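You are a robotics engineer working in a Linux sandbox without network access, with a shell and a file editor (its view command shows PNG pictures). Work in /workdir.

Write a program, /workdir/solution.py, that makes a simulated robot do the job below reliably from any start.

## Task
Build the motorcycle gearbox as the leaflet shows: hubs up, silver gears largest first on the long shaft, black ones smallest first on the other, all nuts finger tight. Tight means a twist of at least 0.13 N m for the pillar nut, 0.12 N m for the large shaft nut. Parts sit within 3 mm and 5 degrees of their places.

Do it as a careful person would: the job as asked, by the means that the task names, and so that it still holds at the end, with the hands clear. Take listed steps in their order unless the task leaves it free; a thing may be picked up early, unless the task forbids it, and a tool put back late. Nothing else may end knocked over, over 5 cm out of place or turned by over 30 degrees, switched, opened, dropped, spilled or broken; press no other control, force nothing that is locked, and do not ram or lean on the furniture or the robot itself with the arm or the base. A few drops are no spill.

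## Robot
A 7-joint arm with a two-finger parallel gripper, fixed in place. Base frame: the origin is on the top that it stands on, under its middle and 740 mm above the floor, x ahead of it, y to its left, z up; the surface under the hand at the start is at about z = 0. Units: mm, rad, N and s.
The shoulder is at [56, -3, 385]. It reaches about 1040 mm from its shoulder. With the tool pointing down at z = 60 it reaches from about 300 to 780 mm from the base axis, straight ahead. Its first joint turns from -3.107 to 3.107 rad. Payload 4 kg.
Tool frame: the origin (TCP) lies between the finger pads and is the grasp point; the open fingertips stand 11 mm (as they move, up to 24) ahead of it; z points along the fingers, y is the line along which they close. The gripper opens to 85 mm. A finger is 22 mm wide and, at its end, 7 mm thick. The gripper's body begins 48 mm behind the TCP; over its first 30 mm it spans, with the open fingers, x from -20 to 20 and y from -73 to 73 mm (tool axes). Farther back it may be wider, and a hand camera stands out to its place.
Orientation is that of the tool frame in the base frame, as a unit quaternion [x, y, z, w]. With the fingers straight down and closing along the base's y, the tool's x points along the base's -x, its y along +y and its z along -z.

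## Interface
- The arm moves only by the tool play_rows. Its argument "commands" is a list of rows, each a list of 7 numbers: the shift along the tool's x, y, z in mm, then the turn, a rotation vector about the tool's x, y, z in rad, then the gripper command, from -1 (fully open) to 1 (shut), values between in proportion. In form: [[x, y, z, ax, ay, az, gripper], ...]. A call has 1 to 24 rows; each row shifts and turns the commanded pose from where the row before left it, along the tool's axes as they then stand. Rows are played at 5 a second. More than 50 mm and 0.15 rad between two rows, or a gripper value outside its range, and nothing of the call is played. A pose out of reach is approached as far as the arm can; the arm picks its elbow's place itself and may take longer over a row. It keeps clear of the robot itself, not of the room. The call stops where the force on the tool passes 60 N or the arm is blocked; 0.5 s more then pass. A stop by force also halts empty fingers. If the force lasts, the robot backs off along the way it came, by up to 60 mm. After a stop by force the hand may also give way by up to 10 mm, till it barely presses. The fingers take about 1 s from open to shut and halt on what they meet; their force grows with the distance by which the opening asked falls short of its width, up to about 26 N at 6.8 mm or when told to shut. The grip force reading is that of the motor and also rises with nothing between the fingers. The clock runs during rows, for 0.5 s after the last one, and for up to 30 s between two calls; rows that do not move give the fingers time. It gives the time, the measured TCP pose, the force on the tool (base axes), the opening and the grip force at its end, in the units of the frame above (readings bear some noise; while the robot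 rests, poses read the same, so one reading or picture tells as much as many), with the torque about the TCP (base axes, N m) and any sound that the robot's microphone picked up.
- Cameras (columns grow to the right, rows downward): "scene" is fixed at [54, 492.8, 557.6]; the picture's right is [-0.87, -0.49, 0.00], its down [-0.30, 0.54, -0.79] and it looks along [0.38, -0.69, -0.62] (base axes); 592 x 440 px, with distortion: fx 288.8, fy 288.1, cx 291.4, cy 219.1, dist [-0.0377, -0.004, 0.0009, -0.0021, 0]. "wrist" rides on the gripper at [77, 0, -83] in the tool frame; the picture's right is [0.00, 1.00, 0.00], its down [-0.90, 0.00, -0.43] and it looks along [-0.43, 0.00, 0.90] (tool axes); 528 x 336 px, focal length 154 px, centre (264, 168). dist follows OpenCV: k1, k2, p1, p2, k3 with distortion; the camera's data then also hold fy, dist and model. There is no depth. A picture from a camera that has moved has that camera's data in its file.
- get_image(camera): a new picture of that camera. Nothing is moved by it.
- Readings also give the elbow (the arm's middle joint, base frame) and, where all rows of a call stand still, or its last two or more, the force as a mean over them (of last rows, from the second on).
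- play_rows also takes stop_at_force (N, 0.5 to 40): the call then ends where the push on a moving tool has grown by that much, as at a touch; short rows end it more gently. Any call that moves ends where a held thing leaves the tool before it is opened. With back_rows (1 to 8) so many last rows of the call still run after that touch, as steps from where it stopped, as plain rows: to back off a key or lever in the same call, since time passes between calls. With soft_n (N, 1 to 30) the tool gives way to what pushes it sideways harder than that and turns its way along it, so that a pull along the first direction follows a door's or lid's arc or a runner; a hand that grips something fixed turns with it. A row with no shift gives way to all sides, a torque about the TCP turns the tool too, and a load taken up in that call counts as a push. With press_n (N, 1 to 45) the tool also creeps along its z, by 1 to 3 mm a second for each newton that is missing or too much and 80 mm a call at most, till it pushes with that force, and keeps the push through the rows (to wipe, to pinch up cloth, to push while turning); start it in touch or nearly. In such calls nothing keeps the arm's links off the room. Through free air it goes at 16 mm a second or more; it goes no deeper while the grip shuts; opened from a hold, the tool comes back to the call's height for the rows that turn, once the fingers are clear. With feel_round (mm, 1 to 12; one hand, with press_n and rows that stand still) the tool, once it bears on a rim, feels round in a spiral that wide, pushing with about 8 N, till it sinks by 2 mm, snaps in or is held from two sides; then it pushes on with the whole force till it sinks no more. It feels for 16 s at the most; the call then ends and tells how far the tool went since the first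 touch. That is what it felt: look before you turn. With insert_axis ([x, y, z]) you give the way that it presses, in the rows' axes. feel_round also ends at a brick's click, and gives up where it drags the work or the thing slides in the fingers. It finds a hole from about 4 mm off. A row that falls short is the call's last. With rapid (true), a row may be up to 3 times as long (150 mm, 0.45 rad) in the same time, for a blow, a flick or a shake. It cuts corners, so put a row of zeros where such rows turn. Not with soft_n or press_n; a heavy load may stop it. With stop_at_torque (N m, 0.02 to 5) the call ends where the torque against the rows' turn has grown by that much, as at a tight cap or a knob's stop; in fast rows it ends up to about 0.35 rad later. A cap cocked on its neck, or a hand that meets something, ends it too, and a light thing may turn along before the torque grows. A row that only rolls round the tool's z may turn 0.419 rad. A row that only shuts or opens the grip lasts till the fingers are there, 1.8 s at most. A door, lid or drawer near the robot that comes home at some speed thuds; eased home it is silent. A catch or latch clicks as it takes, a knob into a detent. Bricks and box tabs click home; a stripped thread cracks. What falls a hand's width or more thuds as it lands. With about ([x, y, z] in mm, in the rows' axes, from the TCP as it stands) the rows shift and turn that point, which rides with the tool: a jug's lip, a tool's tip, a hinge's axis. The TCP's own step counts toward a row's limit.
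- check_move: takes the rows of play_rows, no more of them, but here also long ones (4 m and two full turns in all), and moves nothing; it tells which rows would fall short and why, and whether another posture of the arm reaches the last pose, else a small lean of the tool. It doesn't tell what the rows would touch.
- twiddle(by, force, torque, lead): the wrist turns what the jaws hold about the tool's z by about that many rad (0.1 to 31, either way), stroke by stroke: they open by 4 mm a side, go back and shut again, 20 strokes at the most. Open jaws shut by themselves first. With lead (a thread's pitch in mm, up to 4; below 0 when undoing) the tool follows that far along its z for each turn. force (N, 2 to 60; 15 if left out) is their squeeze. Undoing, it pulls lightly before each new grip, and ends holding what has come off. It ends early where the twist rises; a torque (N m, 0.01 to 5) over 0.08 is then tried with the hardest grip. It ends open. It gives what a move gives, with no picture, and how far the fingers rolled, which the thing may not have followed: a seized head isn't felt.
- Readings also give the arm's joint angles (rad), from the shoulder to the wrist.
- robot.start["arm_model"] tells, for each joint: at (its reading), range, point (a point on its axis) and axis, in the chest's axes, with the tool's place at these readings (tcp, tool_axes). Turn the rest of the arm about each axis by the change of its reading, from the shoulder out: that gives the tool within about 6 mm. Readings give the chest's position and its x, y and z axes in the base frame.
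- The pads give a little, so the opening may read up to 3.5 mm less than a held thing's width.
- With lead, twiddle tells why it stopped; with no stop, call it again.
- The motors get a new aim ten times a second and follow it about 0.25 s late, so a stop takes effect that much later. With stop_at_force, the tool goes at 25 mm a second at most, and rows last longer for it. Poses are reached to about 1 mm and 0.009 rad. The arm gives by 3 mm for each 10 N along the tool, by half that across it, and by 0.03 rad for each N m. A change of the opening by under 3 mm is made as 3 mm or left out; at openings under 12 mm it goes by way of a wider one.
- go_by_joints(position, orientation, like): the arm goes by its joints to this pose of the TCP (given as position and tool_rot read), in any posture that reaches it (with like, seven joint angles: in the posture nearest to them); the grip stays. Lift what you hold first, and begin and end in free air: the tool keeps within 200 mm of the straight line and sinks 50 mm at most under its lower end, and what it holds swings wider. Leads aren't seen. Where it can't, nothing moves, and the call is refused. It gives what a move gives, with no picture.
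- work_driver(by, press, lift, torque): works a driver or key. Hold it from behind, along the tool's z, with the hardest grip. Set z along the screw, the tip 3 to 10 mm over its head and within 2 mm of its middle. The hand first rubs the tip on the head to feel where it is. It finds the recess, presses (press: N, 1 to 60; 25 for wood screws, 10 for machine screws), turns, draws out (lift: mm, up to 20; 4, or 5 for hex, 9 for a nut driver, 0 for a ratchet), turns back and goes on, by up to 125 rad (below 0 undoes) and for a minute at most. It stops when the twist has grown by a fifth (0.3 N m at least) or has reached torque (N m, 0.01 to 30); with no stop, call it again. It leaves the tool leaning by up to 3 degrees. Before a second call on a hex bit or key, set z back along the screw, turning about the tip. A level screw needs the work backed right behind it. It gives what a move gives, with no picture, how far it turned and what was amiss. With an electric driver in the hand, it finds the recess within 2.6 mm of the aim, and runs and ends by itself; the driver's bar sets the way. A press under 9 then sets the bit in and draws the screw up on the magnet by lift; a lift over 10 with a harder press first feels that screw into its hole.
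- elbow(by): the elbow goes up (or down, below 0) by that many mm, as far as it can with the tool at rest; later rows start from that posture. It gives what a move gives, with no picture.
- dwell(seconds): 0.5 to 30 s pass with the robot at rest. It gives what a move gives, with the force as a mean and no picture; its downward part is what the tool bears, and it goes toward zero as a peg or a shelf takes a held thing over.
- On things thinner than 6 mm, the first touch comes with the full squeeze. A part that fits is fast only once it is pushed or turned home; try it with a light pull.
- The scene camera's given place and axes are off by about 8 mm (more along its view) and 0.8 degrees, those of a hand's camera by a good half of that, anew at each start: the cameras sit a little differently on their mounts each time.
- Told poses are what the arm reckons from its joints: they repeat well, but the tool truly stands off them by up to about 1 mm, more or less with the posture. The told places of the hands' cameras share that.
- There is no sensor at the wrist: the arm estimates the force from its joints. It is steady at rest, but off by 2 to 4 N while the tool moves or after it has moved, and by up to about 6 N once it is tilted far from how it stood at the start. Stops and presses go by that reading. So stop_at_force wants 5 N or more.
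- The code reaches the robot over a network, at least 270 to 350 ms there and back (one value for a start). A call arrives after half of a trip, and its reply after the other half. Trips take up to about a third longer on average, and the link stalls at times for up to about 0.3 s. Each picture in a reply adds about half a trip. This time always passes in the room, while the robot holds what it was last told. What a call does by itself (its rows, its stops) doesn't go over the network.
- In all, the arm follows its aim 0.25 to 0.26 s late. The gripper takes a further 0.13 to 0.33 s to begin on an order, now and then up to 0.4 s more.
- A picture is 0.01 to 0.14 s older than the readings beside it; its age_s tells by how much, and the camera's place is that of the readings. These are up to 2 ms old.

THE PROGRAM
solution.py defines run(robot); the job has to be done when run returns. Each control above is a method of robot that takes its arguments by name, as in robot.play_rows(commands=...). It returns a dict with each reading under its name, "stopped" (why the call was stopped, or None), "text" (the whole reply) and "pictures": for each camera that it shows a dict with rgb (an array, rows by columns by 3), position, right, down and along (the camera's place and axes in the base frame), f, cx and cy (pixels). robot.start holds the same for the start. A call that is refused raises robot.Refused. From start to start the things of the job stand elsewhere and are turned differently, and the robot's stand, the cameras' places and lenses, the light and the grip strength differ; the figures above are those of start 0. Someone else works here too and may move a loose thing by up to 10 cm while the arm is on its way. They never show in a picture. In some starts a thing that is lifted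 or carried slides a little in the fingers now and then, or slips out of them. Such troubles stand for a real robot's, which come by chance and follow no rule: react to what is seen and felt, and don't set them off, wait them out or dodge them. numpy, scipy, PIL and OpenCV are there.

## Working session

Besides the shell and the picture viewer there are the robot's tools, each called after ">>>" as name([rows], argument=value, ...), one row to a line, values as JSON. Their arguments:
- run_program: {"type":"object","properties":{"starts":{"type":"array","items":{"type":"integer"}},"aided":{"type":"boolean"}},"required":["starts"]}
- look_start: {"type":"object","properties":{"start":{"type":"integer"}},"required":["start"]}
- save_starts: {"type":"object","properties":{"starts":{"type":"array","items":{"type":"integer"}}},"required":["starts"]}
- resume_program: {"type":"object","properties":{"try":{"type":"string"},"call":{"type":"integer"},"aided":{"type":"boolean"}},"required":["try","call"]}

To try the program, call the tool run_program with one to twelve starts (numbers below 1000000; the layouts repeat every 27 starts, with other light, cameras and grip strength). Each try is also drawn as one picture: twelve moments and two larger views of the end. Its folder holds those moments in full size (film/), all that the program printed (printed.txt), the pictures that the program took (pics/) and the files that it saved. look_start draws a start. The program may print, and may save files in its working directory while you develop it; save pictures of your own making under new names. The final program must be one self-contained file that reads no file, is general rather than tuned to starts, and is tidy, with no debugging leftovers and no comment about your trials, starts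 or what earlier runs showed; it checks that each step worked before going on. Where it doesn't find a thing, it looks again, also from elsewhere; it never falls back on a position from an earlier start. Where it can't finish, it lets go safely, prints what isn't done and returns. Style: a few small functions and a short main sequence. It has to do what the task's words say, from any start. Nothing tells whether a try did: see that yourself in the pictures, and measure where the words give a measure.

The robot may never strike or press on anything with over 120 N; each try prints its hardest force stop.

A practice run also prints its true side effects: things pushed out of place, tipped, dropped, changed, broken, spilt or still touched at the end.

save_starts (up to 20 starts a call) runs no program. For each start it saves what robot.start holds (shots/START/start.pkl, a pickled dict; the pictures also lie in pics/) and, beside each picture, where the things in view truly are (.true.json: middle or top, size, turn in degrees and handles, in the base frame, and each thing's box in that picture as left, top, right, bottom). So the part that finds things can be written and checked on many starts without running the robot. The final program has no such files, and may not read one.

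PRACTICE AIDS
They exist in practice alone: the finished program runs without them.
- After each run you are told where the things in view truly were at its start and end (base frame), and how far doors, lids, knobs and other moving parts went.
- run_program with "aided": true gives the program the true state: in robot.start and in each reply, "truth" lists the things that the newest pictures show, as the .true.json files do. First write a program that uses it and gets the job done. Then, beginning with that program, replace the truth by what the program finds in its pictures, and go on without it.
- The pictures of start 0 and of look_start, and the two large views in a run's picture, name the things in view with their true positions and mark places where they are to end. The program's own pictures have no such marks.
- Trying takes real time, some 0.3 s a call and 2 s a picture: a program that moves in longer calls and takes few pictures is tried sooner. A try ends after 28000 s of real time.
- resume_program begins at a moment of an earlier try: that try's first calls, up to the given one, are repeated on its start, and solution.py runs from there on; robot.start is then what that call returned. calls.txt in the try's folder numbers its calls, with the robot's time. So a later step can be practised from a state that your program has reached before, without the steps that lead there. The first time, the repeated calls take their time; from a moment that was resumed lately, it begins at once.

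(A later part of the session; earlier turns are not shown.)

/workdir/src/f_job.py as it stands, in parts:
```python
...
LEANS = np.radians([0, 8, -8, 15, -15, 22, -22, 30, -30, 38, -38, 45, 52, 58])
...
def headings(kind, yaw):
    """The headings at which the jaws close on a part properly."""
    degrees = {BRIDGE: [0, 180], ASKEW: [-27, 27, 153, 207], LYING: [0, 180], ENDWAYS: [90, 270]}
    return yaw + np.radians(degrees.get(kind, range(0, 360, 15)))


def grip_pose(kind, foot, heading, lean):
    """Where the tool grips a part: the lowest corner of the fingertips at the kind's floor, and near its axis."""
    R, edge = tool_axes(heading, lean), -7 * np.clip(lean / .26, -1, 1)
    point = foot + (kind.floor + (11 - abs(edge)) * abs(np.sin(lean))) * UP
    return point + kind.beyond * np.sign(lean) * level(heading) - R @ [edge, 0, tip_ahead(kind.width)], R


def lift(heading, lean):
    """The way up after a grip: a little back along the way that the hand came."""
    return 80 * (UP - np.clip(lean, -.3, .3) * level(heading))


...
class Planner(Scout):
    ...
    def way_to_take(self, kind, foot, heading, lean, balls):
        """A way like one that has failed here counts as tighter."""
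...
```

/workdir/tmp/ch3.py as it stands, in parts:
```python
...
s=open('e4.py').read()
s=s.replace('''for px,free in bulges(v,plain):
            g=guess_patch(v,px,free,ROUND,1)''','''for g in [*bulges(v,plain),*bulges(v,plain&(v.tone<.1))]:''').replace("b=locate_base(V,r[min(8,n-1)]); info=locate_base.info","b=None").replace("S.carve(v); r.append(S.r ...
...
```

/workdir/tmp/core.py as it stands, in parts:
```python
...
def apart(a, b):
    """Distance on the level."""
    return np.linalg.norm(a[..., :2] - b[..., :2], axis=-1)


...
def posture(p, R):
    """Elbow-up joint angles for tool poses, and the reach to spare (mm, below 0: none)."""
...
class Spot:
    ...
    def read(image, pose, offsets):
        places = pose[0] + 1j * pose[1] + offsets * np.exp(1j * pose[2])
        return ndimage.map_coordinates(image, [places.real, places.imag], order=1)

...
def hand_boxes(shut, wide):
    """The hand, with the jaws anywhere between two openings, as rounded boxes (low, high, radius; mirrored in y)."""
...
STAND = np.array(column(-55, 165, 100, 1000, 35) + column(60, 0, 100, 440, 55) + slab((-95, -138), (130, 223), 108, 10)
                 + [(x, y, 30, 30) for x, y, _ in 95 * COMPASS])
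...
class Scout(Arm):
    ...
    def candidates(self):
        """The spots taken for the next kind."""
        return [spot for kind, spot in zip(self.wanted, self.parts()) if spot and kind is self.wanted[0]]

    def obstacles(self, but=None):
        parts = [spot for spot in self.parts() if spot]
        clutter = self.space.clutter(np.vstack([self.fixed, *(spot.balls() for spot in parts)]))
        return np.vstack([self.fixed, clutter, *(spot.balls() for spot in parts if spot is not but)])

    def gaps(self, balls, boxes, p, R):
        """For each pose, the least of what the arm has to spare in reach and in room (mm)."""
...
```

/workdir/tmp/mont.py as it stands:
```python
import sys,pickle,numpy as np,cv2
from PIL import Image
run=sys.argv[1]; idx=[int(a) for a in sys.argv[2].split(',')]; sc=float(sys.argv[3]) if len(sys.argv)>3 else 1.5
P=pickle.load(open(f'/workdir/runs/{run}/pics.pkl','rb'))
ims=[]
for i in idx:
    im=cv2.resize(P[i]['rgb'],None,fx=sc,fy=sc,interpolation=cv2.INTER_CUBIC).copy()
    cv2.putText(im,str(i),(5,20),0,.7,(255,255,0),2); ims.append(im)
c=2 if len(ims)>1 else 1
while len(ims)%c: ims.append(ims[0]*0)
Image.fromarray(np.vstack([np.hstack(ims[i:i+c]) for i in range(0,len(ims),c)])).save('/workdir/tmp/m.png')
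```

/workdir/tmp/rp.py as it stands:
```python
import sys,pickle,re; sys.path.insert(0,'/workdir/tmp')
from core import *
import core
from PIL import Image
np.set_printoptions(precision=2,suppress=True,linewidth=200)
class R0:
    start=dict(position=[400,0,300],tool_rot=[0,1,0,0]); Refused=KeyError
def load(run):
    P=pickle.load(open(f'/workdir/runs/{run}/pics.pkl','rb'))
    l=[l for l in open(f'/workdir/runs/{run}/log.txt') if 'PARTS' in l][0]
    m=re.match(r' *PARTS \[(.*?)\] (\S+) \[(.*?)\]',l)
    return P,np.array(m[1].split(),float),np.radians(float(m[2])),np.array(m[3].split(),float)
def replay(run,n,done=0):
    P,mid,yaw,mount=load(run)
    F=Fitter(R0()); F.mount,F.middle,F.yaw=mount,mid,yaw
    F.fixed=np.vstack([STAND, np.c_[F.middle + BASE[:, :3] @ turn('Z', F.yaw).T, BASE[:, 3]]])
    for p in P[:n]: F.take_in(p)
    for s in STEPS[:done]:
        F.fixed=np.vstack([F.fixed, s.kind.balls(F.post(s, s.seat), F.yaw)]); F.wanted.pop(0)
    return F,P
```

```bash
cd /workdir; grep -nE "^ *(fit|TROUBLE|plan|find|lower|press_home|regrip|check_fall|put_on|take|DONE|turn_over|set_down)|left the" runs/027_start258/log.txt | cut -c1-170 | sed -n 8,45p; cd tmp; cat crop.py; OMP_NUM_THREADS=1 python crop.py 027_start258,255,-208,36
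```

```text
74: DONE largest silver gear@21 []
77: fit smallest black gear@-21 [call 74 t=203 pic 26]
80:  find -> <smallest black gear [735.4   7.9   0. ] y-86 s51 n9>
81:  plan -> (gap 10.3 h139 l-15 z0.0) (gap 2.5 h375 l-15 z37.0)
82:  take <smallest black gear [735.4   7.9   0. ] y-86 s51 n9> smallest black gear (gap 10.3 h139 l-15 z0.0) [call 77 t=209 pic 27]
89:  put_on smallest black gear@-21 [10.1 -0.  35.4] (gap 2.5 h375 l-15 z37.0) [call 86 t=235 pic 28]
92:   lower -> 37.00
94:   press_home -> 0
95: DONE smallest black gear@-21 []
98: fit large silver gear@21 [call 90 t=250 pic 28]
101:  find -> <large silver gear [ -20.5 -242.7    0. ] y-57 s69 n7>
102:  plan -> (gap 45.1 h258 l-15 z0.0) (gap 3.9 h375 l-15 z59.0)
103:  take <large silver gear [ -20.5 -242.7    0. ] y-57 s69 n7> large silver gear (gap 45.1 h258 l-15 z0.0) [call 93 t=259 pic 29]
110:  put_on large silver gear@21 [10.1 -0.  35.4] (gap 3.9 h375 l-15 z59.0) [call 100 t=277 pic 30]
112:    . 101 0r  p=[ -24.5 -263.9  194.3] F=[-0.4 -0.4  0.8] Mz=-0.12 w=0.0 q3=0.0 heard: thud stopped: the held thing left the tool; the commanded pose is now the measu
113:    TROUBLE a move was cut short
116: fit large silver gear@21 [call 102 t=281 pic 30]
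121:  find -> <large silver gear [ -25.7 -266.8    0. ] y36 s59 n2>
122:  plan -> (gap 45.1 h246 l-15 z0.0) (gap 3.9 h375 l-15 z59.0)
123:  take <large silver gear [ -25.7 -266.8    0. ] y36 s59 n2> large silver gear (gap 45.1 h246 l-15 z0.0) [call 106 t=293 pic 32]
130:  put_on large silver gear@21 [10.1 -0.  35.4] (gap 3.9 h375 l-15 z59.0) [call 113 t=310 pic 33]
132:    . 115 0r  p=[ 216.9 -193.9  202.7] F=[-1.3 -0.8  0.1] Mz=-0.18 w=0.0 q3=0.0 heard: thud stopped: the held thing left the tool; the commanded pose is now the measu
133:    TROUBLE a move was cut short
136: fit large silver gear@21 [call 116 t=318 pic 33]
171:   TROUBLE the large silver gear is not in sight
173: fit large silver gear@21 [call 158 t=394 pic 50]
210:   TROUBLE the large silver gear is not in sight
212: fit large silver gear@21 [call 201 t=478 pic 68]
251:   TROUBLE the large silver gear is not in sight
253: fit large silver gear@21 [call 248 t=578 pic 87]
288:   TROUBLE the large silver gear is not in sight
290: fit large silver gear@21 [call 286 t=660 pic 104]
321:   TROUBLE the large silver gear is not in sight
323: fit large silver gear@21 [call 321 t=729 pic 119]
358:   TROUBLE the large silver gear is not in sight
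360: fit large silver gear@21 [call 359 t=804 pic 136]
409:   TROUBLE the large silver gear is not in sight
411: fit large silver gear@21 [call 421 t=930 pic 160]
# crop.py RUN x y [first last]: the nearest views of a place
from rp import *
def near(run,xy,n=4,lo=0,hi=None):
    P,mid,yaw,m=load(run); t=np.r_[xy,5.]; out=[]
    for i,p in list(enumerate(P))[lo:hi]:
        A=np.array([p['right'],p['down'],p['along']]); c=A@(t-p['position'])
        if c[2]<50: continue
        u,v=c[:2]/c[2]*p['f']+[p['cx'],p['cy']]
        if 30<u<498 and 20<v<310 and not (v>170 and abs(u-264)<v-115): out.append((np.linalg.norm(c),i,u,v))
    res=[]
    for o in sorted(out):
        if all(np.linalg.norm(np.array(P[o[1]]['position'])-P[r[1]]['position'])>25 for r in res): res.append(o)
    ims=[]
    for d,i,u,v in res[:n]:
        im=cv2.getRectSubPix(P[i]['rgb'],(80,60),(u,v)); im=cv2.resize(im,None,fx=4,fy=4,interpolation=cv2.INTER_CUBIC)
        cv2.putText(im,f'{run[-3:]} #{i} d{d:.0f}',(5,18),0,.55,(255,255,0),1); ims.append(im)
    while len(ims)<n: ims.append(np.zeros((240,320,3),'u1'))
    return np.hstack(ims)
if __name__=='__main__':
    rows=[]
    for a in sys.argv[1:]:
        r,x,y,*w=a.split(','); rows.append(near(r,[float(x),float(y)],4,*map(int,w)))
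    Image.fromarray(np.vstack(rows)).save('/workdir/tmp/m.png')
```

View /workdir/tmp/m.png

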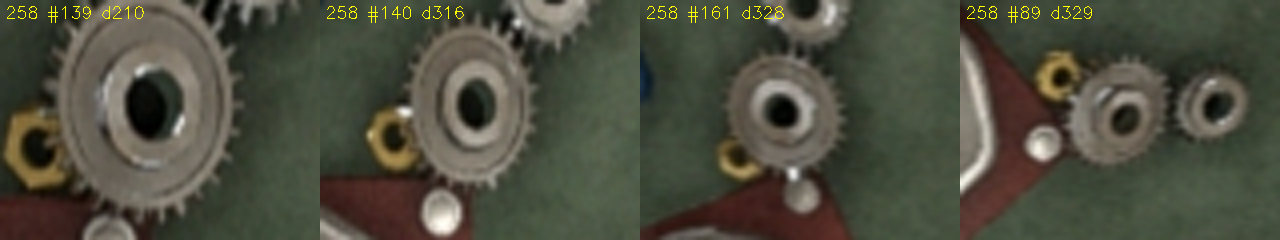

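```bash
cd /workdir; grep -nE "^ *(fit|TROUBLE|plan|find|lower|press_home|regrip|check_fall|put_on|take|DONE|turn_over|set_down)|left the|force on the tool pass" runs/027_start256/log.txt | cut -c1-190 | sed -n 9,42p; cd tmp; OMP_NUM_THREADS=1 python crop.py 027_start256,445,-25,24,32 027_start256,483,-37,40; cd ..; for d in runs/02[2-7]*; do [ -f $d/log.txt ] || continue; n=$(grep -c "left the tool" $d/log.txt); [ $n -gt 0 ] && echo $d $n $(head -c 90 $d/printed.txt); done
```

```text
71:  find -> <smallest black gear [437.4  73.7   0. ] y-88 s217 n18>
72:  plan -> (gap 35.8 h17 l0 z0.0) (gap 2.5 h360 l0 z41.0)
73:  take <smallest black gear [437.4  73.7   0. ] y-88 s217 n18> smallest black gear (gap 35.8 h17 l0 z0.0) [call 69 t=178 pic 22]
80:  put_on smallest black gear@-21 [ 0.  -0.  34.8] (gap 2.5 h360 l0 z41.0) [call 76 t=193 pic 23]
82:    . 77 0r  p=[424.1  42.2 143.4] F=[ 0.7 -0.1  1.4] Mz=0.22 w=0.0 q3=0.0 heard: thud stopped: the held thing left the tool; the commanded pose is now the measured one q=[0.12, 0.579, 0.
83:    TROUBLE a move was cut short
87: fit smallest black gear@-21 [call 79 t=197 pic 23]
92:  find -> <smallest black gear [540.8  27.2   0. ] y87 s28 n2>
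93:  plan -> (gap 24.4 h357 l0 z0.0) (gap 2.5 h360 l0 z41.0)
94:  take <smallest black gear [540.8  27.2   0. ] y87 s28 n2> smallest black gear (gap 24.4 h357 l0 z0.0) [call 83 t=202 pic 25]
100:   TROUBLE the fingers missed the smallest black gear
104: fit smallest black gear@-21 [call 91 t=217 pic 26]
107:  find -> <smallest black gear [540.9  28.3   0. ] y-80 s67 n4>
108:  plan -> (gap 38.2 h-50 l0 z0.0) (gap 2.5 h360 l0 z41.0)
109:  take <smallest black gear [540.9  28.3   0. ] y-80 s67 n4> smallest black gear (gap 38.2 h-50 l0 z0.0) [call 93 t=219 pic 27]
115:   TROUBLE the fingers missed the smallest black gear
119: fit smallest black gear@-21 [call 101 t=236 pic 28]
122:  find -> <smallest black gear [543.1  27.5   0. ] y-85 s110 n6>
123:  turn_over <smallest black gear [543.1  27.5   0. ] y-85 s110 n6> [call 103 t=240 pic 29]
124:   plan_shift -> smallest black gear (gap 14.6 h-40 l58 z0.0) [ 428. -368.    0.]
125:   take <smallest black gear [543.1  27.5   0. ] y-85 s110 n6> smallest black gear (gap 14.6 h-40 l58 z0.0) [call 103 t=240 pic 29]
130:    TROUBLE the fingers missed the smallest black gear
133: fit smallest black gear@-21 [call 114 t=275 pic 30]
136:     . 115 0r  p=[587.8  82.1 175.6] F=[-0.5 -0.3 -0.7] Mz=0.07 w=38.3 q3=0.3 stopped: the force on the tool passed its limit at 61 N (the readings are from after the stop); the commande
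137:     TROUBLE a move was cut short
140: fit smallest black gear@-21 [call 116 t=280 pic 30]
187:   TROUBLE the smallest black gear is not in sight
189: fit smallest black gear@-21 [call 175 t=420 pic 53]
228:   TROUBLE the smallest black gear is not in sight
230: fit smallest black gear@-21 [call 218 t=517 pic 72]
259:   TROUBLE the smallest black gear is not in sight
261: fit smallest black gear@-21 [call 249 t=584 pic 86]
316:   TROUBLE the smallest black gear is not in sight
318: fit smallest black gear@-21 [call 309 t=717 pic 112]
runs/022_start136 1 Stopped: the small black gear is not in sight. Not done: small black gear, small silver ge
runs/022_start139 1 The gearbox is built.
runs/022_start142 1 Stopped: the pillar sleeve is out of reach. Not done: pillar sleeve, bearing bridge, shaft
runs/022_start147 1 Stopped: the pillar sleeve is not in sight. Not done: pillar sleeve, bearing bridge, shaft
runs/022_start151 3 Stopped: the fingers met something on their way to the large black gear. Not done: large b
runs/022_start157 2 Stopped: the pillar sleeve is not in sight. Not done: pillar sleeve, bearing bridge, shaft
runs/024_start164 1 CRASH ^^^^^^^^^^^^^^^^^^^^^^^^^^^^^^^^ File "solution.py", line 1127, in call try: o
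runs/024_start167 2
runs/024_start171 2
runs/025_start189 1 The gearbox is built.
runs/025_start194 5 Stopped: the shaft bearing is not in sight. Not done: shaft bearing, pillar nut, pillar nu
runs/025_start197 1 Stopped: the pillar nut does not get tight. Not done: pillar nut, front sprocket, large sh
runs/025_start200 1 The gearbox is built.
runs/025_start206 1 Stopped: the front sprocket is not in sight. Not done: front sprocket, large shaft nut
runs/025_start209 1 Stopped: the large black gear is not in sight. Not done: large black gear, smallest silver
runs/026_start218 1 Stopped: the bearing bridge is out of reach. Not done: bearing bridge, shaft bearing, shaf
runs/026_start223 3 The gearbox is built.
runs/026_start226 2 The gearbox is built.
runs/026_start228 3 Stopped: the pillar nut is not in sight. Not done: pillar nut, front sprocket, large shaft
runs/026_start233 1 The gearbox is built.
runs/026_start234 3 The gearbox is built.
runs/026_start235 3 The gearbox is built.
runs/026_start239 1 The gearbox is built.
runs/027_start245 1 The gearbox is built.
runs/027_start248 1 The gearbox is built.
runs/027_start251 1 The gearbox is built.
runs/027_start256 1 Stopped: the smallest black gear is not in sight. Not done: smallest black gear, large sil
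runs/027_start258 2 Stopped: the large silver gear is not in sight. Not done: large silver gear, small black g
runs/027_start264 1 Stopped: the bearing bridge does not go down to its seat. Not done: bearing bridge, shaft
runs/027_start265 1 The gearbox is built.
runs/027_start267 1 The gearbox is built.
```

View /workdir/tmp/m.png

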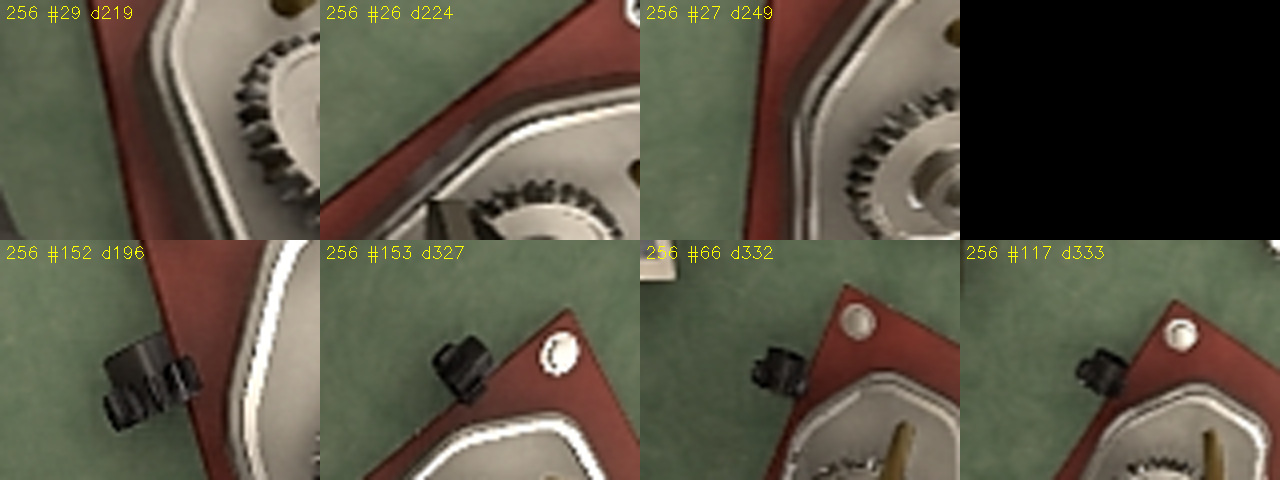

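```bash
cd /workdir; sed -n 94,139p runs/027_start256/log.txt | cut -c1-200; cd tmp; OMP_NUM_THREADS=1 python crop.py 027_start256,541,27,23,27 027_start256,541,27,27,32
```

```text
  take <smallest black gear [540.8  27.2   0. ] y87 s28 n2> smallest black gear (gap 24.4 h357 l0 z0.0) [call 83 t=202 pic 25]
   . 84 1r  p=[467.1  23.  117.8] F=[-2.1  0.7  0.9] Mz=0.23 w=28.9 q3=0.0 
   travel [540.8  27.2 124.8] h-3l0 [call 84 t=206 pic 25]
   . 87 2r  p=[538.2  27.9  74.5] F=[-0.6  0.6 -0.5] Mz=0.15 w=28.9 q3=0.0 
   . 88 1r {'stop_at_force': 7} p=[538.2  27.4  34.9] F=[-0.9 -0.4  0.7] Mz=0.19 w=28.9 q3=0.0 
   . 89 1r  p=[538.2  27.4  34.9] F=[-1.  -0.4  0.9] Mz=0.19 w=27.3 q3=0.0 
   TROUBLE the fingers missed the smallest black gear
 withdraw  [call 89 t=214 pic 26]
  . 90 1r  p=[538.2  27.4  34.9] F=[-0.9 -0.4  0.6] Mz=0.19 w=37.5 q3=0.0 
  . 91 4r  p=[538.3  27.3 196. ] F=[0.2 0.1 0.2] Mz=0.17 w=37.5 q3=0.0 
 fit smallest black gear@-21 [call 91 t=217 pic 26]
   look_at [538.5  27.4   0. ] 201.00 0 [call 91 t=217 pic 26]
    travel [461.6  23.  118. ] h3l0 [call 91 t=217 pic 26]
  find -> <smallest black gear [540.9  28.3   0. ] y-80 s67 n4>
  plan -> (gap 38.2 h-50 l0 z0.0) (gap 2.5 h360 l0 z41.0)
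  take <smallest black gear [540.9  28.3   0. ] y-80 s67 n4> smallest black gear (gap 38.2 h-50 l0 z0.0) [call 93 t=219 pic 27]
   . 94 1r  p=[461.8  23.2 118. ] F=[-0.7 -0.1  0.3] Mz=0.07 w=29.7 q3=-0.0 
   travel [540.9  28.3 124.8] h-50l0 [call 94 t=224 pic 27]
   . 97 2r  p=[539.2  30.6  74.2] F=[-1.2  0.1  1. ] Mz=0.18 w=29.7 q3=0.0 
   . 98 1r {'stop_at_force': 7} p=[539.6  30.4  34.7] F=[-1.6 -0.6  0.4] Mz=0.14 w=29.7 q3=0.0 
   . 99 1r  p=[539.9  30.3  35.8] F=[-1.3 -1.2  2.3] Mz=0.12 w=25.7 q3=0.0 
   TROUBLE the fingers missed the smallest black gear
 withdraw  [call 99 t=233 pic 28]
  . 100 1r  p=[539.7  30.3  34.2] F=[-1.6 -0.6  0.7] Mz=0.14 w=35.9 q3=0.0 
  . 101 4r  p=[539.7  30.6 195.1] F=[-0.6  0.9 -1.1] Mz=0.33 w=35.9 q3=0.0 
 fit smallest black gear@-21 [call 101 t=236 pic 28]
   look_at [539.5  30.5   0. ] 201.00 0 [call 101 t=236 pic 28]
    travel [462.7  25.6 118. ] h4l0 [call 101 t=236 pic 28]
  find -> <smallest black gear [543.1  27.5   0. ] y-85 s110 n6>
  turn_over <smallest black gear [543.1  27.5   0. ] y-85 s110 n6> [call 103 t=240 pic 29]
   plan_shift -> smallest black gear (gap 14.6 h-40 l58 z0.0) [ 428. -368.    0.]
   take <smallest black gear [543.1  27.5   0. ] y-85 s110 n6> smallest black gear (gap 14.6 h-40 l58 z0.0) [call 103 t=240 pic 29]
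    . 104 1r  p=[463.1  25.7 117.6] F=[0.3 1.2 0.6] Mz=0.27 w=39.2 q3=0.0 
    travel [476.6  83.7  72.2] h-40l58 [call 104 t=243 pic 29]
    . 112 2r  p=[508.8  57.5  46.3] F=[-1.2  2.3 -1.7] Mz=0.03 w=36.7 q3=0.1 
    . 113 1r {'stop_at_force': 7} p=[532.2  36.9  28.1] F=[-1.1  1.5 -1.4] Mz=-0.19 w=36.7 q3=0.1 stopped in row 1: the force on the tool changed by as much as was asked; the commanded pose now lies o
    TROUBLE the fingers missed the smallest black gear
 withdraw  [call 113 t=272 pic 30]
  . 114 4r  p=[531.6  37.7 194.3] F=[-2.   2.8 -3.1] Mz=-0.02 w=37.3 q3=0.2 
 fit smallest black gear@-21 [call 114 t=275 pic 30]
   look_at [543.1  27.5   0. ] 201.00 0 [call 114 t=275 pic 30]
    travel [466.2  23.2 118. ] h3l0 [call 114 t=275 pic 30]
     . 115 0r  p=[587.8  82.1 175.6] F=[-0.5 -0.3 -0.7] Mz=0.07 w=38.3 q3=0.3 stopped: the force on the tool passed its limit at 61 N (the readings are from after the stop); the commanded pose is now 
     TROUBLE a move was cut short
 withdraw  [call 115 t=278 pic 30]
  . 116 1r  p=[587.   86.7 194.2] F=[-1.7  3.  -1.8] Mz=-0.17 w=38.1 q3=0.3 
```

View /workdir/tmp/m.png

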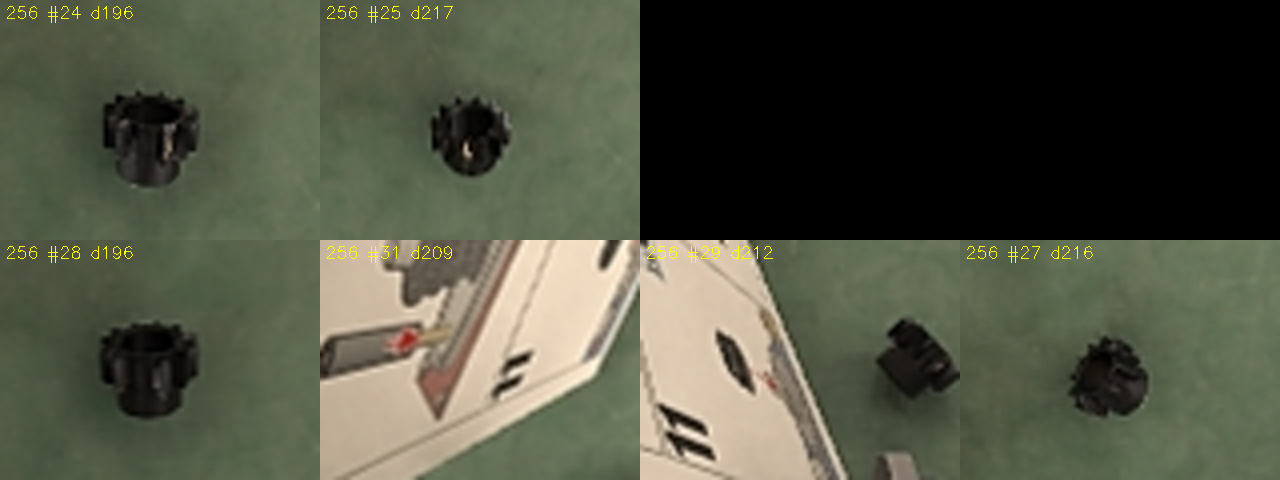

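```bash
cd /workdir; n=$(grep -n "fit pillar nut@-70" runs/027_start269/log.txt | head -1 | cut -d: -f1); tail -n +$n runs/027_start269/log.txt | grep -vE "look_at|travel|withdraw|refused" | cut -c1-180 | head -48; cd tmp; cat rp.py e3.py; OMP_NUM_THREADS=1 python crop.py 027_start269,108,228
```

```text
 fit pillar nut@-70 [call 422 t=939 pic 48]
  find -> <pillar nut [108.3 227.1   0. ] y-49 s114 n16>
  plan -> (gap -7.6 h86 l-8 z0.0) (gap 5.0 h15 l-8 z115.0)
  plan -> (gap -7.6 h86 l-8 z0.0) (gap 5.0 h15 l-8 z115.0)
  take <pillar nut [108.3 227.1   0. ] y-49 s94 n20> pillar nut (gap -7.6 h86 l-8 z0.0) [call 438 t=988 pic 55]
   . 439 1r  p=[125.9 210.4 316.2] F=[ 0.1 -1.7  2.3] Mz=0.03 w=28.8 q3=-0.1 
   . 442 2r  p=[108.  232.2  67.4] F=[ 0.8 -1.5  1.6] Mz=0.01 w=28.8 q3=0.0 
   . 443 1r {'stop_at_force': 7} p=[107.8 228.3  42.8] F=[-1.6  0.5  1.1] Mz=0.04 w=28.8 q3=0.0 out of reach, approached as far as the arm can: row 1 (row 1: the arm would meet the
   TROUBLE the fingers missed the pillar nut
  . 444 4r  p=[107.6 228.9  78. ] F=[-0.5  0.4  2.6] Mz=-0.13 w=28.8 q3=0.0 out of reach, approached as far as the arm can: row 1 (row 1: the arm would meet the robot's body; short
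 fit pillar nut@-70 [call 444 t=1006 pic 56]
  find -> <pillar nut [108.  227.2   0. ] y-62 s137 n22>
  plan -> (gap -10.1 h88 l-8 z0.0) (gap 5.0 h15 l-8 z115.0)
  plan -> (gap -10.1 h88 l-8 z0.0) (gap 5.0 h15 l-8 z115.0)
  take <pillar nut [108.  227.2   0. ] y-62 s112 n26> pillar nut (gap -10.1 h88 l-8 z0.0) [call 458 t=1040 pic 63]
   . 459 1r  p=[234.6 134.2 316.7] F=[-1.2 -0.6  0.9] Mz=-0.03 w=28.8 q3=0.1 
   . 462 2r  p=[107.8 231.2  67.8] F=[-1.   0.8  2.9] Mz=0.04 w=28.8 q3=0.0 
   . 463 1r {'stop_at_force': 7} p=[107.6 228.   39.3] F=[-1.4  0.   2.4] Mz=0.07 w=28.8 q3=0.0 out of reach, approached as far as the arm can: row 1 (row 1: the arm would meet the
   TROUBLE the fingers missed the pillar nut
  . 464 4r  p=[107.9 228.2  75.5] F=[-1.  -0.8  0. ] Mz=-0.07 w=28.8 q3=0.0 out of reach, approached as far as the arm can: row 2 (row 2: the arm would meet the robot's body; short
 fit pillar nut@-70 [call 464 t=1057 pic 64]
  find -> <pillar nut [107.9 227.    0. ] y-31 s155 n28>
  plan -> (gap -11.3 h-1 l-30 z0.0) (gap 5.0 h15 l-30 z115.0)
  plan -> (gap -11.3 h-1 l-30 z0.0) (gap 5.0 h15 l-30 z115.0)
  take <pillar nut [107.9 227.    0. ] y-31 s124 n32> pillar nut (gap -11.3 h-1 l-30 z0.0) [call 478 t=1104 pic 71]
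   . 479 1r  p=[125.3 209.8 317. ] F=[-1.2 -0.4  1.3] Mz=0.07 w=28.8 q3=-0.1 
   . 482 2r  p=[134.  227.   63.9] F=[-0.6 -0.4  4.7] Mz=0.09 w=28.8 q3=-0.1 
   . 483 1r {'stop_at_force': 7} p=[126.  226.6  49.5] F=[ 0.3 -1.1  3.5] Mz=0.08 w=28.8 q3=-0.2 out of reach, approached as far as the arm can: row 1 (row 1: the arm would meet th
   TROUBLE the fingers missed the pillar nut
  . 484 4r  p=[125.9 226.9  51.5] F=[-0.5 -0.1  2.2] Mz=0.11 w=28.8 q3=-0.2 out of reach, approached as far as the arm can: row 1 (row 1: the arm would meet the robot's body; short
 fit pillar nut@-70 [call 484 t=1119 pic 72]
  find -> <pillar nut [107.9 227.2   0. ] y-49 s169 n34>
  plan -> (gap -13.5 h86 l-8 z0.0) (gap 5.0 h15 l-8 z115.0)
  plan -> (gap -13.5 h86 l-8 z0.0) (gap 5.0 h15 l-8 z115.0)
  plan_shift -> pillar nut (gap -13.5 h86 l-8 z0.0) [ 564. -128.    0.]
  TROUBLE the pillar nut is out of reach
 fit pillar nut@-70 [call 500 t=1174 pic 79]
  find -> <pillar nut [107.9 227.3   0. ] y-53 s148 n39>
  plan -> (gap -12.6 h7 l-30 z0.0) (gap 5.0 h15 l-30 z115.0)
  plan -> (gap -12.6 h7 l-30 z0.0) (gap 5.0 h15 l-30 z115.0)
  plan_shift -> pillar nut (gap -12.5 h7 l-38 z0.0) [ 564. -128.    0.]
  TROUBLE the pillar nut is out of reach
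 fit pillar nut@-70 [call 514 t=1232 pic 86]
  find -> <pillar nut [108.1 227.    0. ] y-63 s135 n44>
  plan -> (gap -13.4 h87 l-8 z0.0) (gap 5.0 h15 l-8 z115.0)
  plan -> (gap -13.4 h87 l-8 z0.0) (gap 5.0 h15 l-8 z115.0)
  plan_shift -> pillar nut (gap -13.4 h87 l-8 z0.0) [ 564. -128.    0.]
  TROUBLE the pillar nut is out of reach
import sys,pickle,re; sys.path.insert(0,'/workdir/tmp')
from core import *
import core
from PIL import Image
np.set_printoptions(precision=2,suppress=True,linewidth=200)
class R0:
    start=dict(position=[400,0,300],tool_rot=[0,1,0,0]); Refused=KeyError
def load(run):
    P=pickle.load(open(f'/workdir/runs/{run}/pics.pkl','rb'))
    l=[l for l in open(f'/workdir/runs/{run}/log.txt') if 'PARTS' in l][0]
    m=re.match(r' *PARTS \[(.*?)\] (\S+) \[(.*?)\]',l)
    return P,np.array(m[1].split(),float),np.radians(float(m[2])),np.array(m[3].split(),float)
def replay(run,n,done=0):
    P,mid,yaw,mount=load(run)
    F=Fitter(R0()); F.mount,F.middle,F.yaw=mount,mid,yaw
    F.fixed=np.vstack([STAND, np.c_[F.middle + BASE[:, :3] @ turn('Z', F.yaw).T, BASE[:, 3]]])
    for p in P[:n]: F.take_in(p)
    for s in STEPS[:done]:
        F.fixed=np.vstack([F.fixed, s.kind.balls(F.post(s, s.seat), F.yaw)]); F.wanted.pop(0)
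    return F,P
from rp import *
F,P=replay('026_start242',49,13)
spot=[s for s in F.candidates() if s.foot[0]<200][0]; t,w=F.plan(STEPS[13],spot); print(np.array(t),np.array(w))
balls=F.obstacles(but=spot)
for l in LEANS[:11]:
    t=max(F.way_to_take(spot.kind,spot.foot,h,l,balls) for h in headings(spot.kind,0)); w=max(F.way_to_fit(STEPS[13],held_as(spot.kind,l)[0],h,l,balls) for h in headings(spot.kind,0))
    print(round(np.degrees(l)),round(t.gap),round(np.degrees(t.heading)),round(w.gap),end=' | ')
```

View /workdir/tmp/m.png

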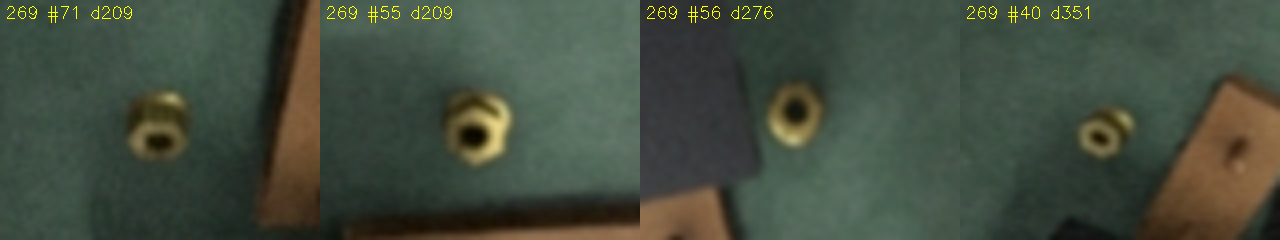

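```bash
cd /workdir/tmp; cat > e12.py <<'E'
from rp import *
F,P=replay('027_start269',55,14)
spot=[s for s in F.candidates() if s.foot[0]<200][0]; print(spot.foot)
balls=F.obstacles(but=spot); k=spot.kind
clut=balls[len(F.fixed):]
print('near clutter', clut[apart(clut,spot.foot)<60][:,2].max())
for l in sorted(LEANS):
    t=max(F.way_to_take(k,spot.foot,h,l,balls) for h in headings(k,0))
    p,R=grip_pose(k,spot.foot,t.heading,l)
    stops=[p, p - 45 * R[:, 2], p - 90 * R[:, 2], p + lift(t.heading,l) / 2, p + lift(t.heading,l)]
    bx=hand_boxes(k.width,k.gape)
    print(round(np.degrees(l)),'h',round(np.degrees(t.heading)),'gap',round(t.gap,1),'stand',F.gaps(STAND,bx,stops,R).round(),'clut',F.gaps(clut,bx,stops,R).round(),'spare',posture(np.array(stops),np.broadcast_to(R,(5,3,3)))[1].round())
E
OMP_NUM_THREADS=1 python e12.py; grep -m3 "would meet the robot" ../runs/027_start269/log.txt | cut -c1-420; grep -E "242" -l ../runs/026_start242/log.txt >/dev/null; grep -E "plan ->|fit pillar nut|TROUBLE" ../runs/026_start242/log.txt | tail -12 | cut -c1-150
```

```text
   . 443 1r {'stop_at_force': 7} p=[107.8 228.3  42.8] F=[-1.6  0.5  1.1] Mz=0.04 w=28.8 q3=0.0 out of reach, approached as far as the arm can: row 1 (row 1: the arm would meet the robot's body; short by 15.0 mm and 0.0 rad)
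  . 444 4r  p=[107.6 228.9  78. ] F=[-0.5  0.4  2.6] Mz=-0.13 w=28.8 q3=0.0 out of reach, approached as far as the arm can: row 1 (row 1: the arm would meet the robot's body; short by 4.0 mm and 0.0 rad)
   . 463 1r {'stop_at_force': 7} p=[107.6 228.   39.3] F=[-1.4  0.   2.4] Mz=0.07 w=28.8 q3=0.0 out of reach, approached as far as the arm can: row 1 (row 1: the arm would meet the robot's body; short by 11.0 mm and 0.0 rad)
 fit pillar nut@70 [call 339 t=820 pic 63]
  plan -> (gap -5.5 h81 l-8 z0.0) (gap 5.0 h0 l-8 z115.0)
   TROUBLE the fingers missed the pillar nut
 fit pillar nut@70 [call 347 t=844 pic 65]
  plan -> (gap -5.4 h81 l-8 z0.0) (gap 5.0 h0 l-8 z115.0)
   TROUBLE the fingers missed the pillar nut
 fit pillar nut@70 [call 355 t=868 pic 67]
  plan -> (gap -6.4 h69 l-8 z0.0) (gap 5.0 h0 l-8 z115.0)
   TROUBLE the fingers missed the pillar nut
 fit pillar nut@70 [call 363 t=891 pic 69]
  plan -> (gap -6.4 h68 l-8 z0.0) (gap 5.0 h0 l-8 z115.0)
   TROUBLE the fingers missed the pillar nutTraceback (most recent call last):
  File "/workdir/tmp/e12.py", line 3, in <module>
    spot=[s for s in F.candidates() if s.foot[0]<200][0]; print(spot.foot)
         ~~~~~~~~~~~~~~~~~~~~~~~~~~~~~~~~~~~~~~~~~~~~^^^
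IndexError: list index out of range
```

View /workdir/runs/027_start269/film.png

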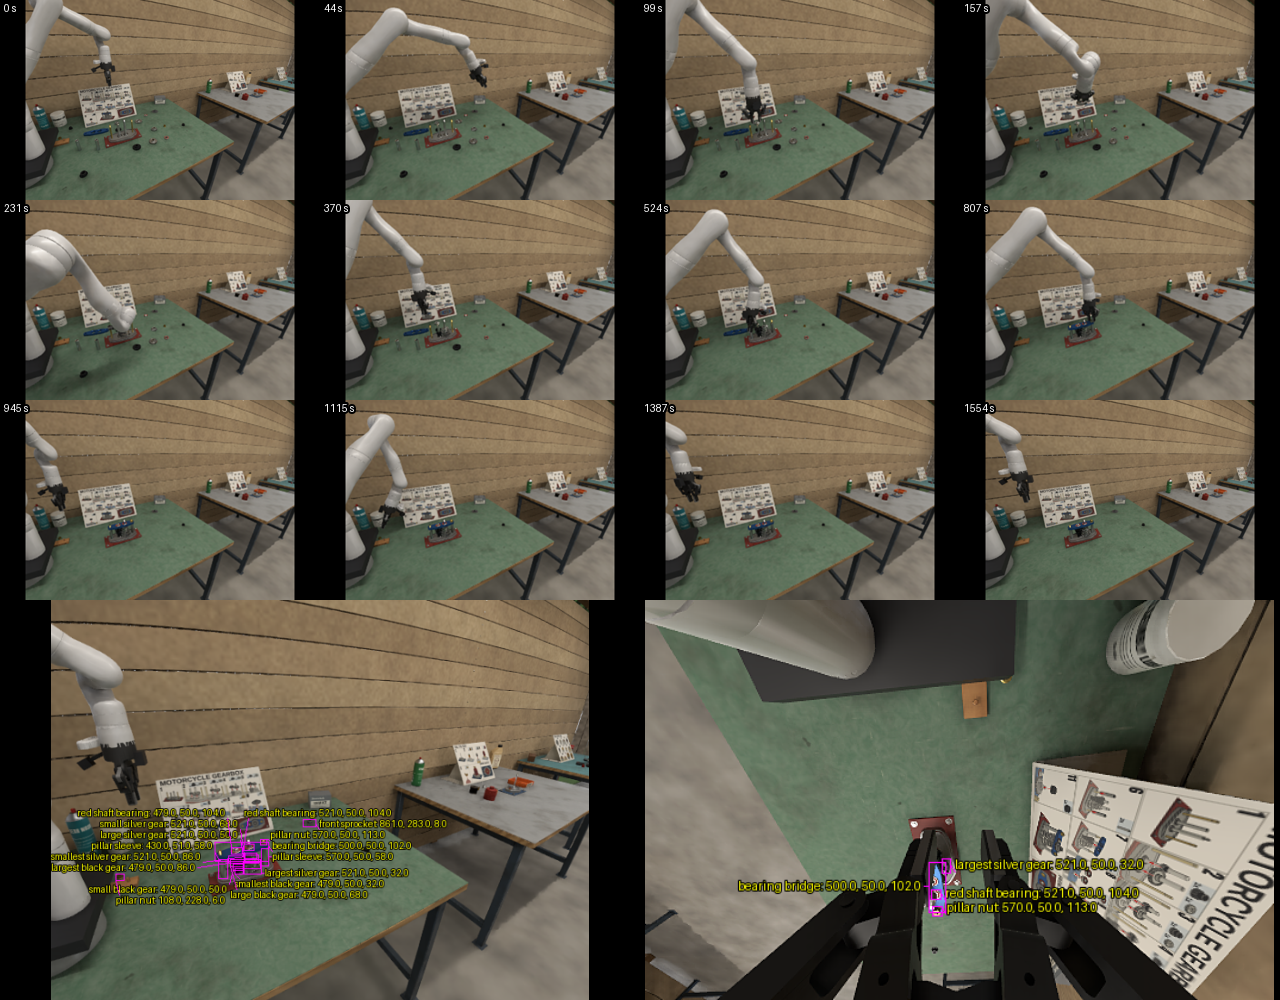

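```bash
cd /workdir/tmp; sed -i 's/^spot=.*/spot=min(F.spots,key=lambda s:apart(s.foot,np.array([108,227,0]))); F.spots=[s for s in F.spots if s is spot or s.kind is not PILLAR_NUT]; spot.settle(PILLAR_NUT); print(spot.foot)/' e12.py; OMP_NUM_THREADS=1 python e12.py; cat e11.py
```

```text
[108.24 227.11   0.  ]
near clutter 28.0
-38 h 0 gap -10.6 stand [ 10.  12.  21.  -3. -11.] clut [ 2. 14. 21. 14. 22.] spare [107. 117. 114. 105. 108.]
-30 h 0 gap -10.9 stand [ -1.   0.   9.  -9. -11.] clut [ 8. 18. 22. 24. 22.] spare [73. 80. 93. 72. 77.]
-22 h 0 gap -15.7 stand [-13. -12.  -4. -16. -12.] clut [13. 23. 22. 24. 22.] spare [42. 45. 55. 42. 49.]
-15 h 75 gap -8.6 stand [-2. -1.  7. -2.  6.] clut [ 8.  3. -9.  4. -3.] spare [69. 76. 88. 75. 85.]
-8 h 90 gap -6.7 stand [-7. -6.  2. -6.  2.] clut [20. 16.  2. 17.  4.] spare [31. 32. 41. 32. 39.]
0 h 75 gap -65.8 stand [-61. -66. -62. -66. -64.] clut [-61. -66. -62. -66. -64.] spare [-11. -16. -12. -16. -14.]
8 h 300 gap -21.8 stand [-22. -21.  -6. -21.  -7.] clut [24.  6.  8. 22.  3.] spare [22.  4.  6. 20.  1.]
15 h 330 gap -52.5 stand [-22. -51.  -8. -27. -52.] clut [ 22. -51.   5.   7. -52.] spare [26. -1.  3.  5. -2.]
22 h 180 gap -63.1 stand [-13. -63. -54. -59. -58.] clut [ 13. -63. -54. -59. -58.] spare [ 34. -13.  -4.  -9.  -8.]
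30 h 150 gap -53.9 stand [-17. -16. -54. -51. -14.] clut [  8.   6. -54. -51.   2.] spare [ 6.  4. -4. -1.  0.]
38 h 150 gap -59.0 stand [ -9.  -8. -59. -18. -52.] clut [ 12.  18. -59.  25. -52.] spare [31. 20. -9. 23. -2.]
45 h 135 gap -57.6 stand [-11. -10.   6. -51. -58.] clut [ 10.  12.  21. -51. -58.] spare [13. 12. 19. -1. -8.]
52 h 135 gap -17.7 stand [ -2.  -2.   8. -18. -12.] clut [ 1.  2. 11. 26. 19.] spare [41. 33.  9. 26. 17.]
58 h 135 gap -15.2 stand [  6.   8.   4. -15. -12.] clut [-8. -5.  4. 21. 19.] spare [42. 22.  2. 31. 17.]
from rp import *
ims=[]
for run,n in ('025_start191',42),('026_start218',47):
    F,P=replay(run,n,10); spot=F.candidates()[0]; balls=F.obstacles(but=spot)
    im=np.zeros((400,400,3),'u1'); c=spot.foot[:2]-200
    for b in balls[np.argsort(balls[:,2])]:
        u=(b[:2]-c)
        cv2.circle(im,(int(u[1]),int(u[0])),4,tuple(int(v) for v in cv2.applyColorMap(np.array([[min(b[2]/280*255,255)]],'u1'),cv2.COLORMAP_JET)[0,0][::-1]),-1)
    for b in spot.balls(): cv2.circle(im,(int(b[1]-c[1]),int(b[0]-c[0])),1,(255,255,255),-1)
    V=View(P[n-1],F.mount); fl=V.flatten(V.rgb,0,c,1,(400,400)).astype('u1'); bm=V.flatten(V.bench.astype('u1'),0,c,1,(400,400))
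    ims.append(np.hstack([im,fl,np.dstack([bm*200]*3)]))
Image.fromarray(np.vstack(ims)).save('m.png')
```

```bash
cd /workdir/tmp; cat > slips.py <<'E'
import re,glob,sys,numpy as np
for f in sorted(glob.glob('/workdir/runs/0%s*/log.txt'%sys.argv[1])):
    L=open(f).read().split('\n'); P=[l for l in L if 'PARTS' in l]
    if not P: continue
    m=re.match(r' *PARTS \[(.*?)\] (\S+)',P[0]); mid=np.array(m[1].split(),float); yaw=np.radians(float(m[2])); part=''
    def rel(p): z=((p[0]-mid[0])+1j*(p[1]-mid[1]))*np.exp(-1j*yaw); return f'({z.real:.0f},{z.imag:.0f})'
    for i,l in enumerate(L):
        if l.startswith(' fit '): part=l[5:l.index('[')]
        if 'left the tool' in l:
            p=np.array(re.search(r'p=\[(.*?)\]',l)[1].split(),float); out=[]; found=''
            for k in L[i+1:]:
                if 'left the tool' in k: out.append('SLIP'); break
                if k.startswith(' DONE'): out.append('ok'); break
                if 'find ->' in k and not found: found=rel(np.array(re.search(r'\[(.*?)\]',k)[1].split(),float))
                if 'TROUBLE' in k and 'cut short' not in k: out.append(k.split()[-1] if 'missed' not in k else 'miss')
                if k.strip().startswith(('turn_over','check_fall')): out.append(k.split()[0])
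            o=' '.join(x for j,x in enumerate(out) if j==0 or out[j-1]!=x)
            print(f[14:17],f[23:26],part[:24],rel(p),f'z{p[2]:.0f}','->',found,o)
E
python slips.py '2[2-7]'
```

```text
022 136 small black gear@-21  (-64,14) z189 ->  sight
022 139 small black gear@-21  (-345,70) z201 -> (-348,72) ok
022 142 pillar sleeve@-70  (-85,9) z166 -> (127,-185) sight reach
022 147 pillar sleeve@-70  (-88,0) z175 -> (30,34) sight sleeve sight
022 151 small black gear@-21  (-130,184) z116 -> (-132,187) up ok
022 151 large black gear@-21  (-58,-27) z132 -> (-185,-29) gear SLIP
022 151 large black gear@-21  (-182,-29) z114 -> (-185,-29) gear
022 157 small black gear@-21  (-203,-188) z116 -> (-203,-193) up ok
022 157 largest black gear@-21  (-236,34) z120 -> (-237,37) ok
024 164  (157,140) z75 -> (151,132) up ok
024 167  (-240,-253) z43 -> (-241,-248) miss SLIP
024 167  (-242,-247) z43 -> (-246,-254) miss turn_over hub ok
024 171  (494,-205) z43 -> (497,-206) miss SLIP
024 171  (498,-207) z43 -> (500,-207) miss turn_over hub ok
025 189 pillar nut@70  (161,-5) z178 -> (-472,129) ok
025 194 large black gear@-21  (-65,5) z197 -> (112,203) ok
025 194 smallest silver gear@21  (207,31) z115 -> (210,32) up ok
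025 194 shaft bearing@21  (270,160) z106 -> (440,109) up SLIP
025 194 shaft bearing@21  (135,100) z157 -> (261,146) ok
025 194 shaft bearing@-21  (76,91) z105 ->  up sight
025 197 pillar nut@70  (72,-18) z134 ->  ok
025 200 bearing bridge@0  (-344,262) z118 -> (-369,264) ok
025 206 smallest black gear@-21  (-121,-108) z196 -> (-128,-109) ok
025 209 small black gear@-21  (-526,192) z115 -> (-457,169) up miss turn_over hub ok
026 218 largest black gear@-21  (-128,-200) z115 -> (-130,-199) up ok
026 223 front sprocket@21  (316,188) z113 -> (317,188) SLIP
026 223 front sprocket@21  (318,191) z212 -> (321,195) SLIP
026 223 front sprocket@21  (110,124) z242 -> (61,126) ok
026 226 small silver gear@21  (19,10) z201 -> (21,112) ok
026 226 front sprocket@21  (206,82) z198 -> (208,83) ok
026 228 small black gear@-21  (-344,185) z115 -> (-343,187) up SLIP
026 228 small black gear@-21  (-237,169) z139 -> (-266,177) SLIP
026 228 small black gear@-21  (-265,176) z115 -> (-287,177) up ok
026 233 smallest silver gear@21  (198,-37) z166 -> (219,-47) ok
026 234 small silver gear@21  (210,-34) z116 -> (207,-36) up SLIP
026 234 small silver gear@21  (206,-36) z116 -> (207,-35) up ok
026 234 pillar sleeve@-70  (-489,170) z103 -> (-505,152) up sleeve ok
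026 235 large black gear@-21  (-217,-142) z166 -> (-216,-141) SLIP
026 235 large black gear@-21  (-217,-141) z115 -> (-216,-134) up ok
026 235 smallest silver gear@21  (330,-30) z127 -> (339,-41) ok
026 239 large shaft nut@21  (329,-89) z182 -> (396,-21) ok
027 245 bearing bridge@0  (-332,233) z103 -> (-352,231) up ok
027 248 smallest black gear@-21  (-323,28) z118 -> (-271,123) up ok
027 251 small silver gear@21  (21,0) z200 -> (-140,206) ok
027 256 smallest black gear@-21  (-30,78) z143 -> (64,150) miss turn_over miss sight
027 258 large silver gear@21  (355,-79) z194 -> (358,-78) SLIP
027 258 large silver gear@21  (134,42) z203 ->  sight
027 264 bearing bridge@0  (3,-5) z165 ->  
027 265 small silver gear@21  (348,138) z135 -> (371,131) miss ok
027 267 pillar nut@70  (74,-16) z138 ->  ok
```

```bash
cd /workdir/tmp; OMP_NUM_THREADS=1 python mont.py 027_start256 24,28,29,30,31,66 0.8; sed -n 105,118p ../runs/027_start256/calls.txt | cut -c1-200
```

```text
105 246.8 s go_by_joints
106 251.4 s go_by_joints
107 256.0 s go_by_joints
108 259.7 s go_by_joints
109 263.4 s go_by_joints
110 267.1 s go_by_joints
111 267.4 s get_image
112 270.0 s play_rows
113 272.5 s play_rows
114 274.9 s play_rows
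115 278.4 s go_by_joints
116 279.9 s play_rows
117 282.5 s go_by_joints
118 285.6 s go_by_joints
```

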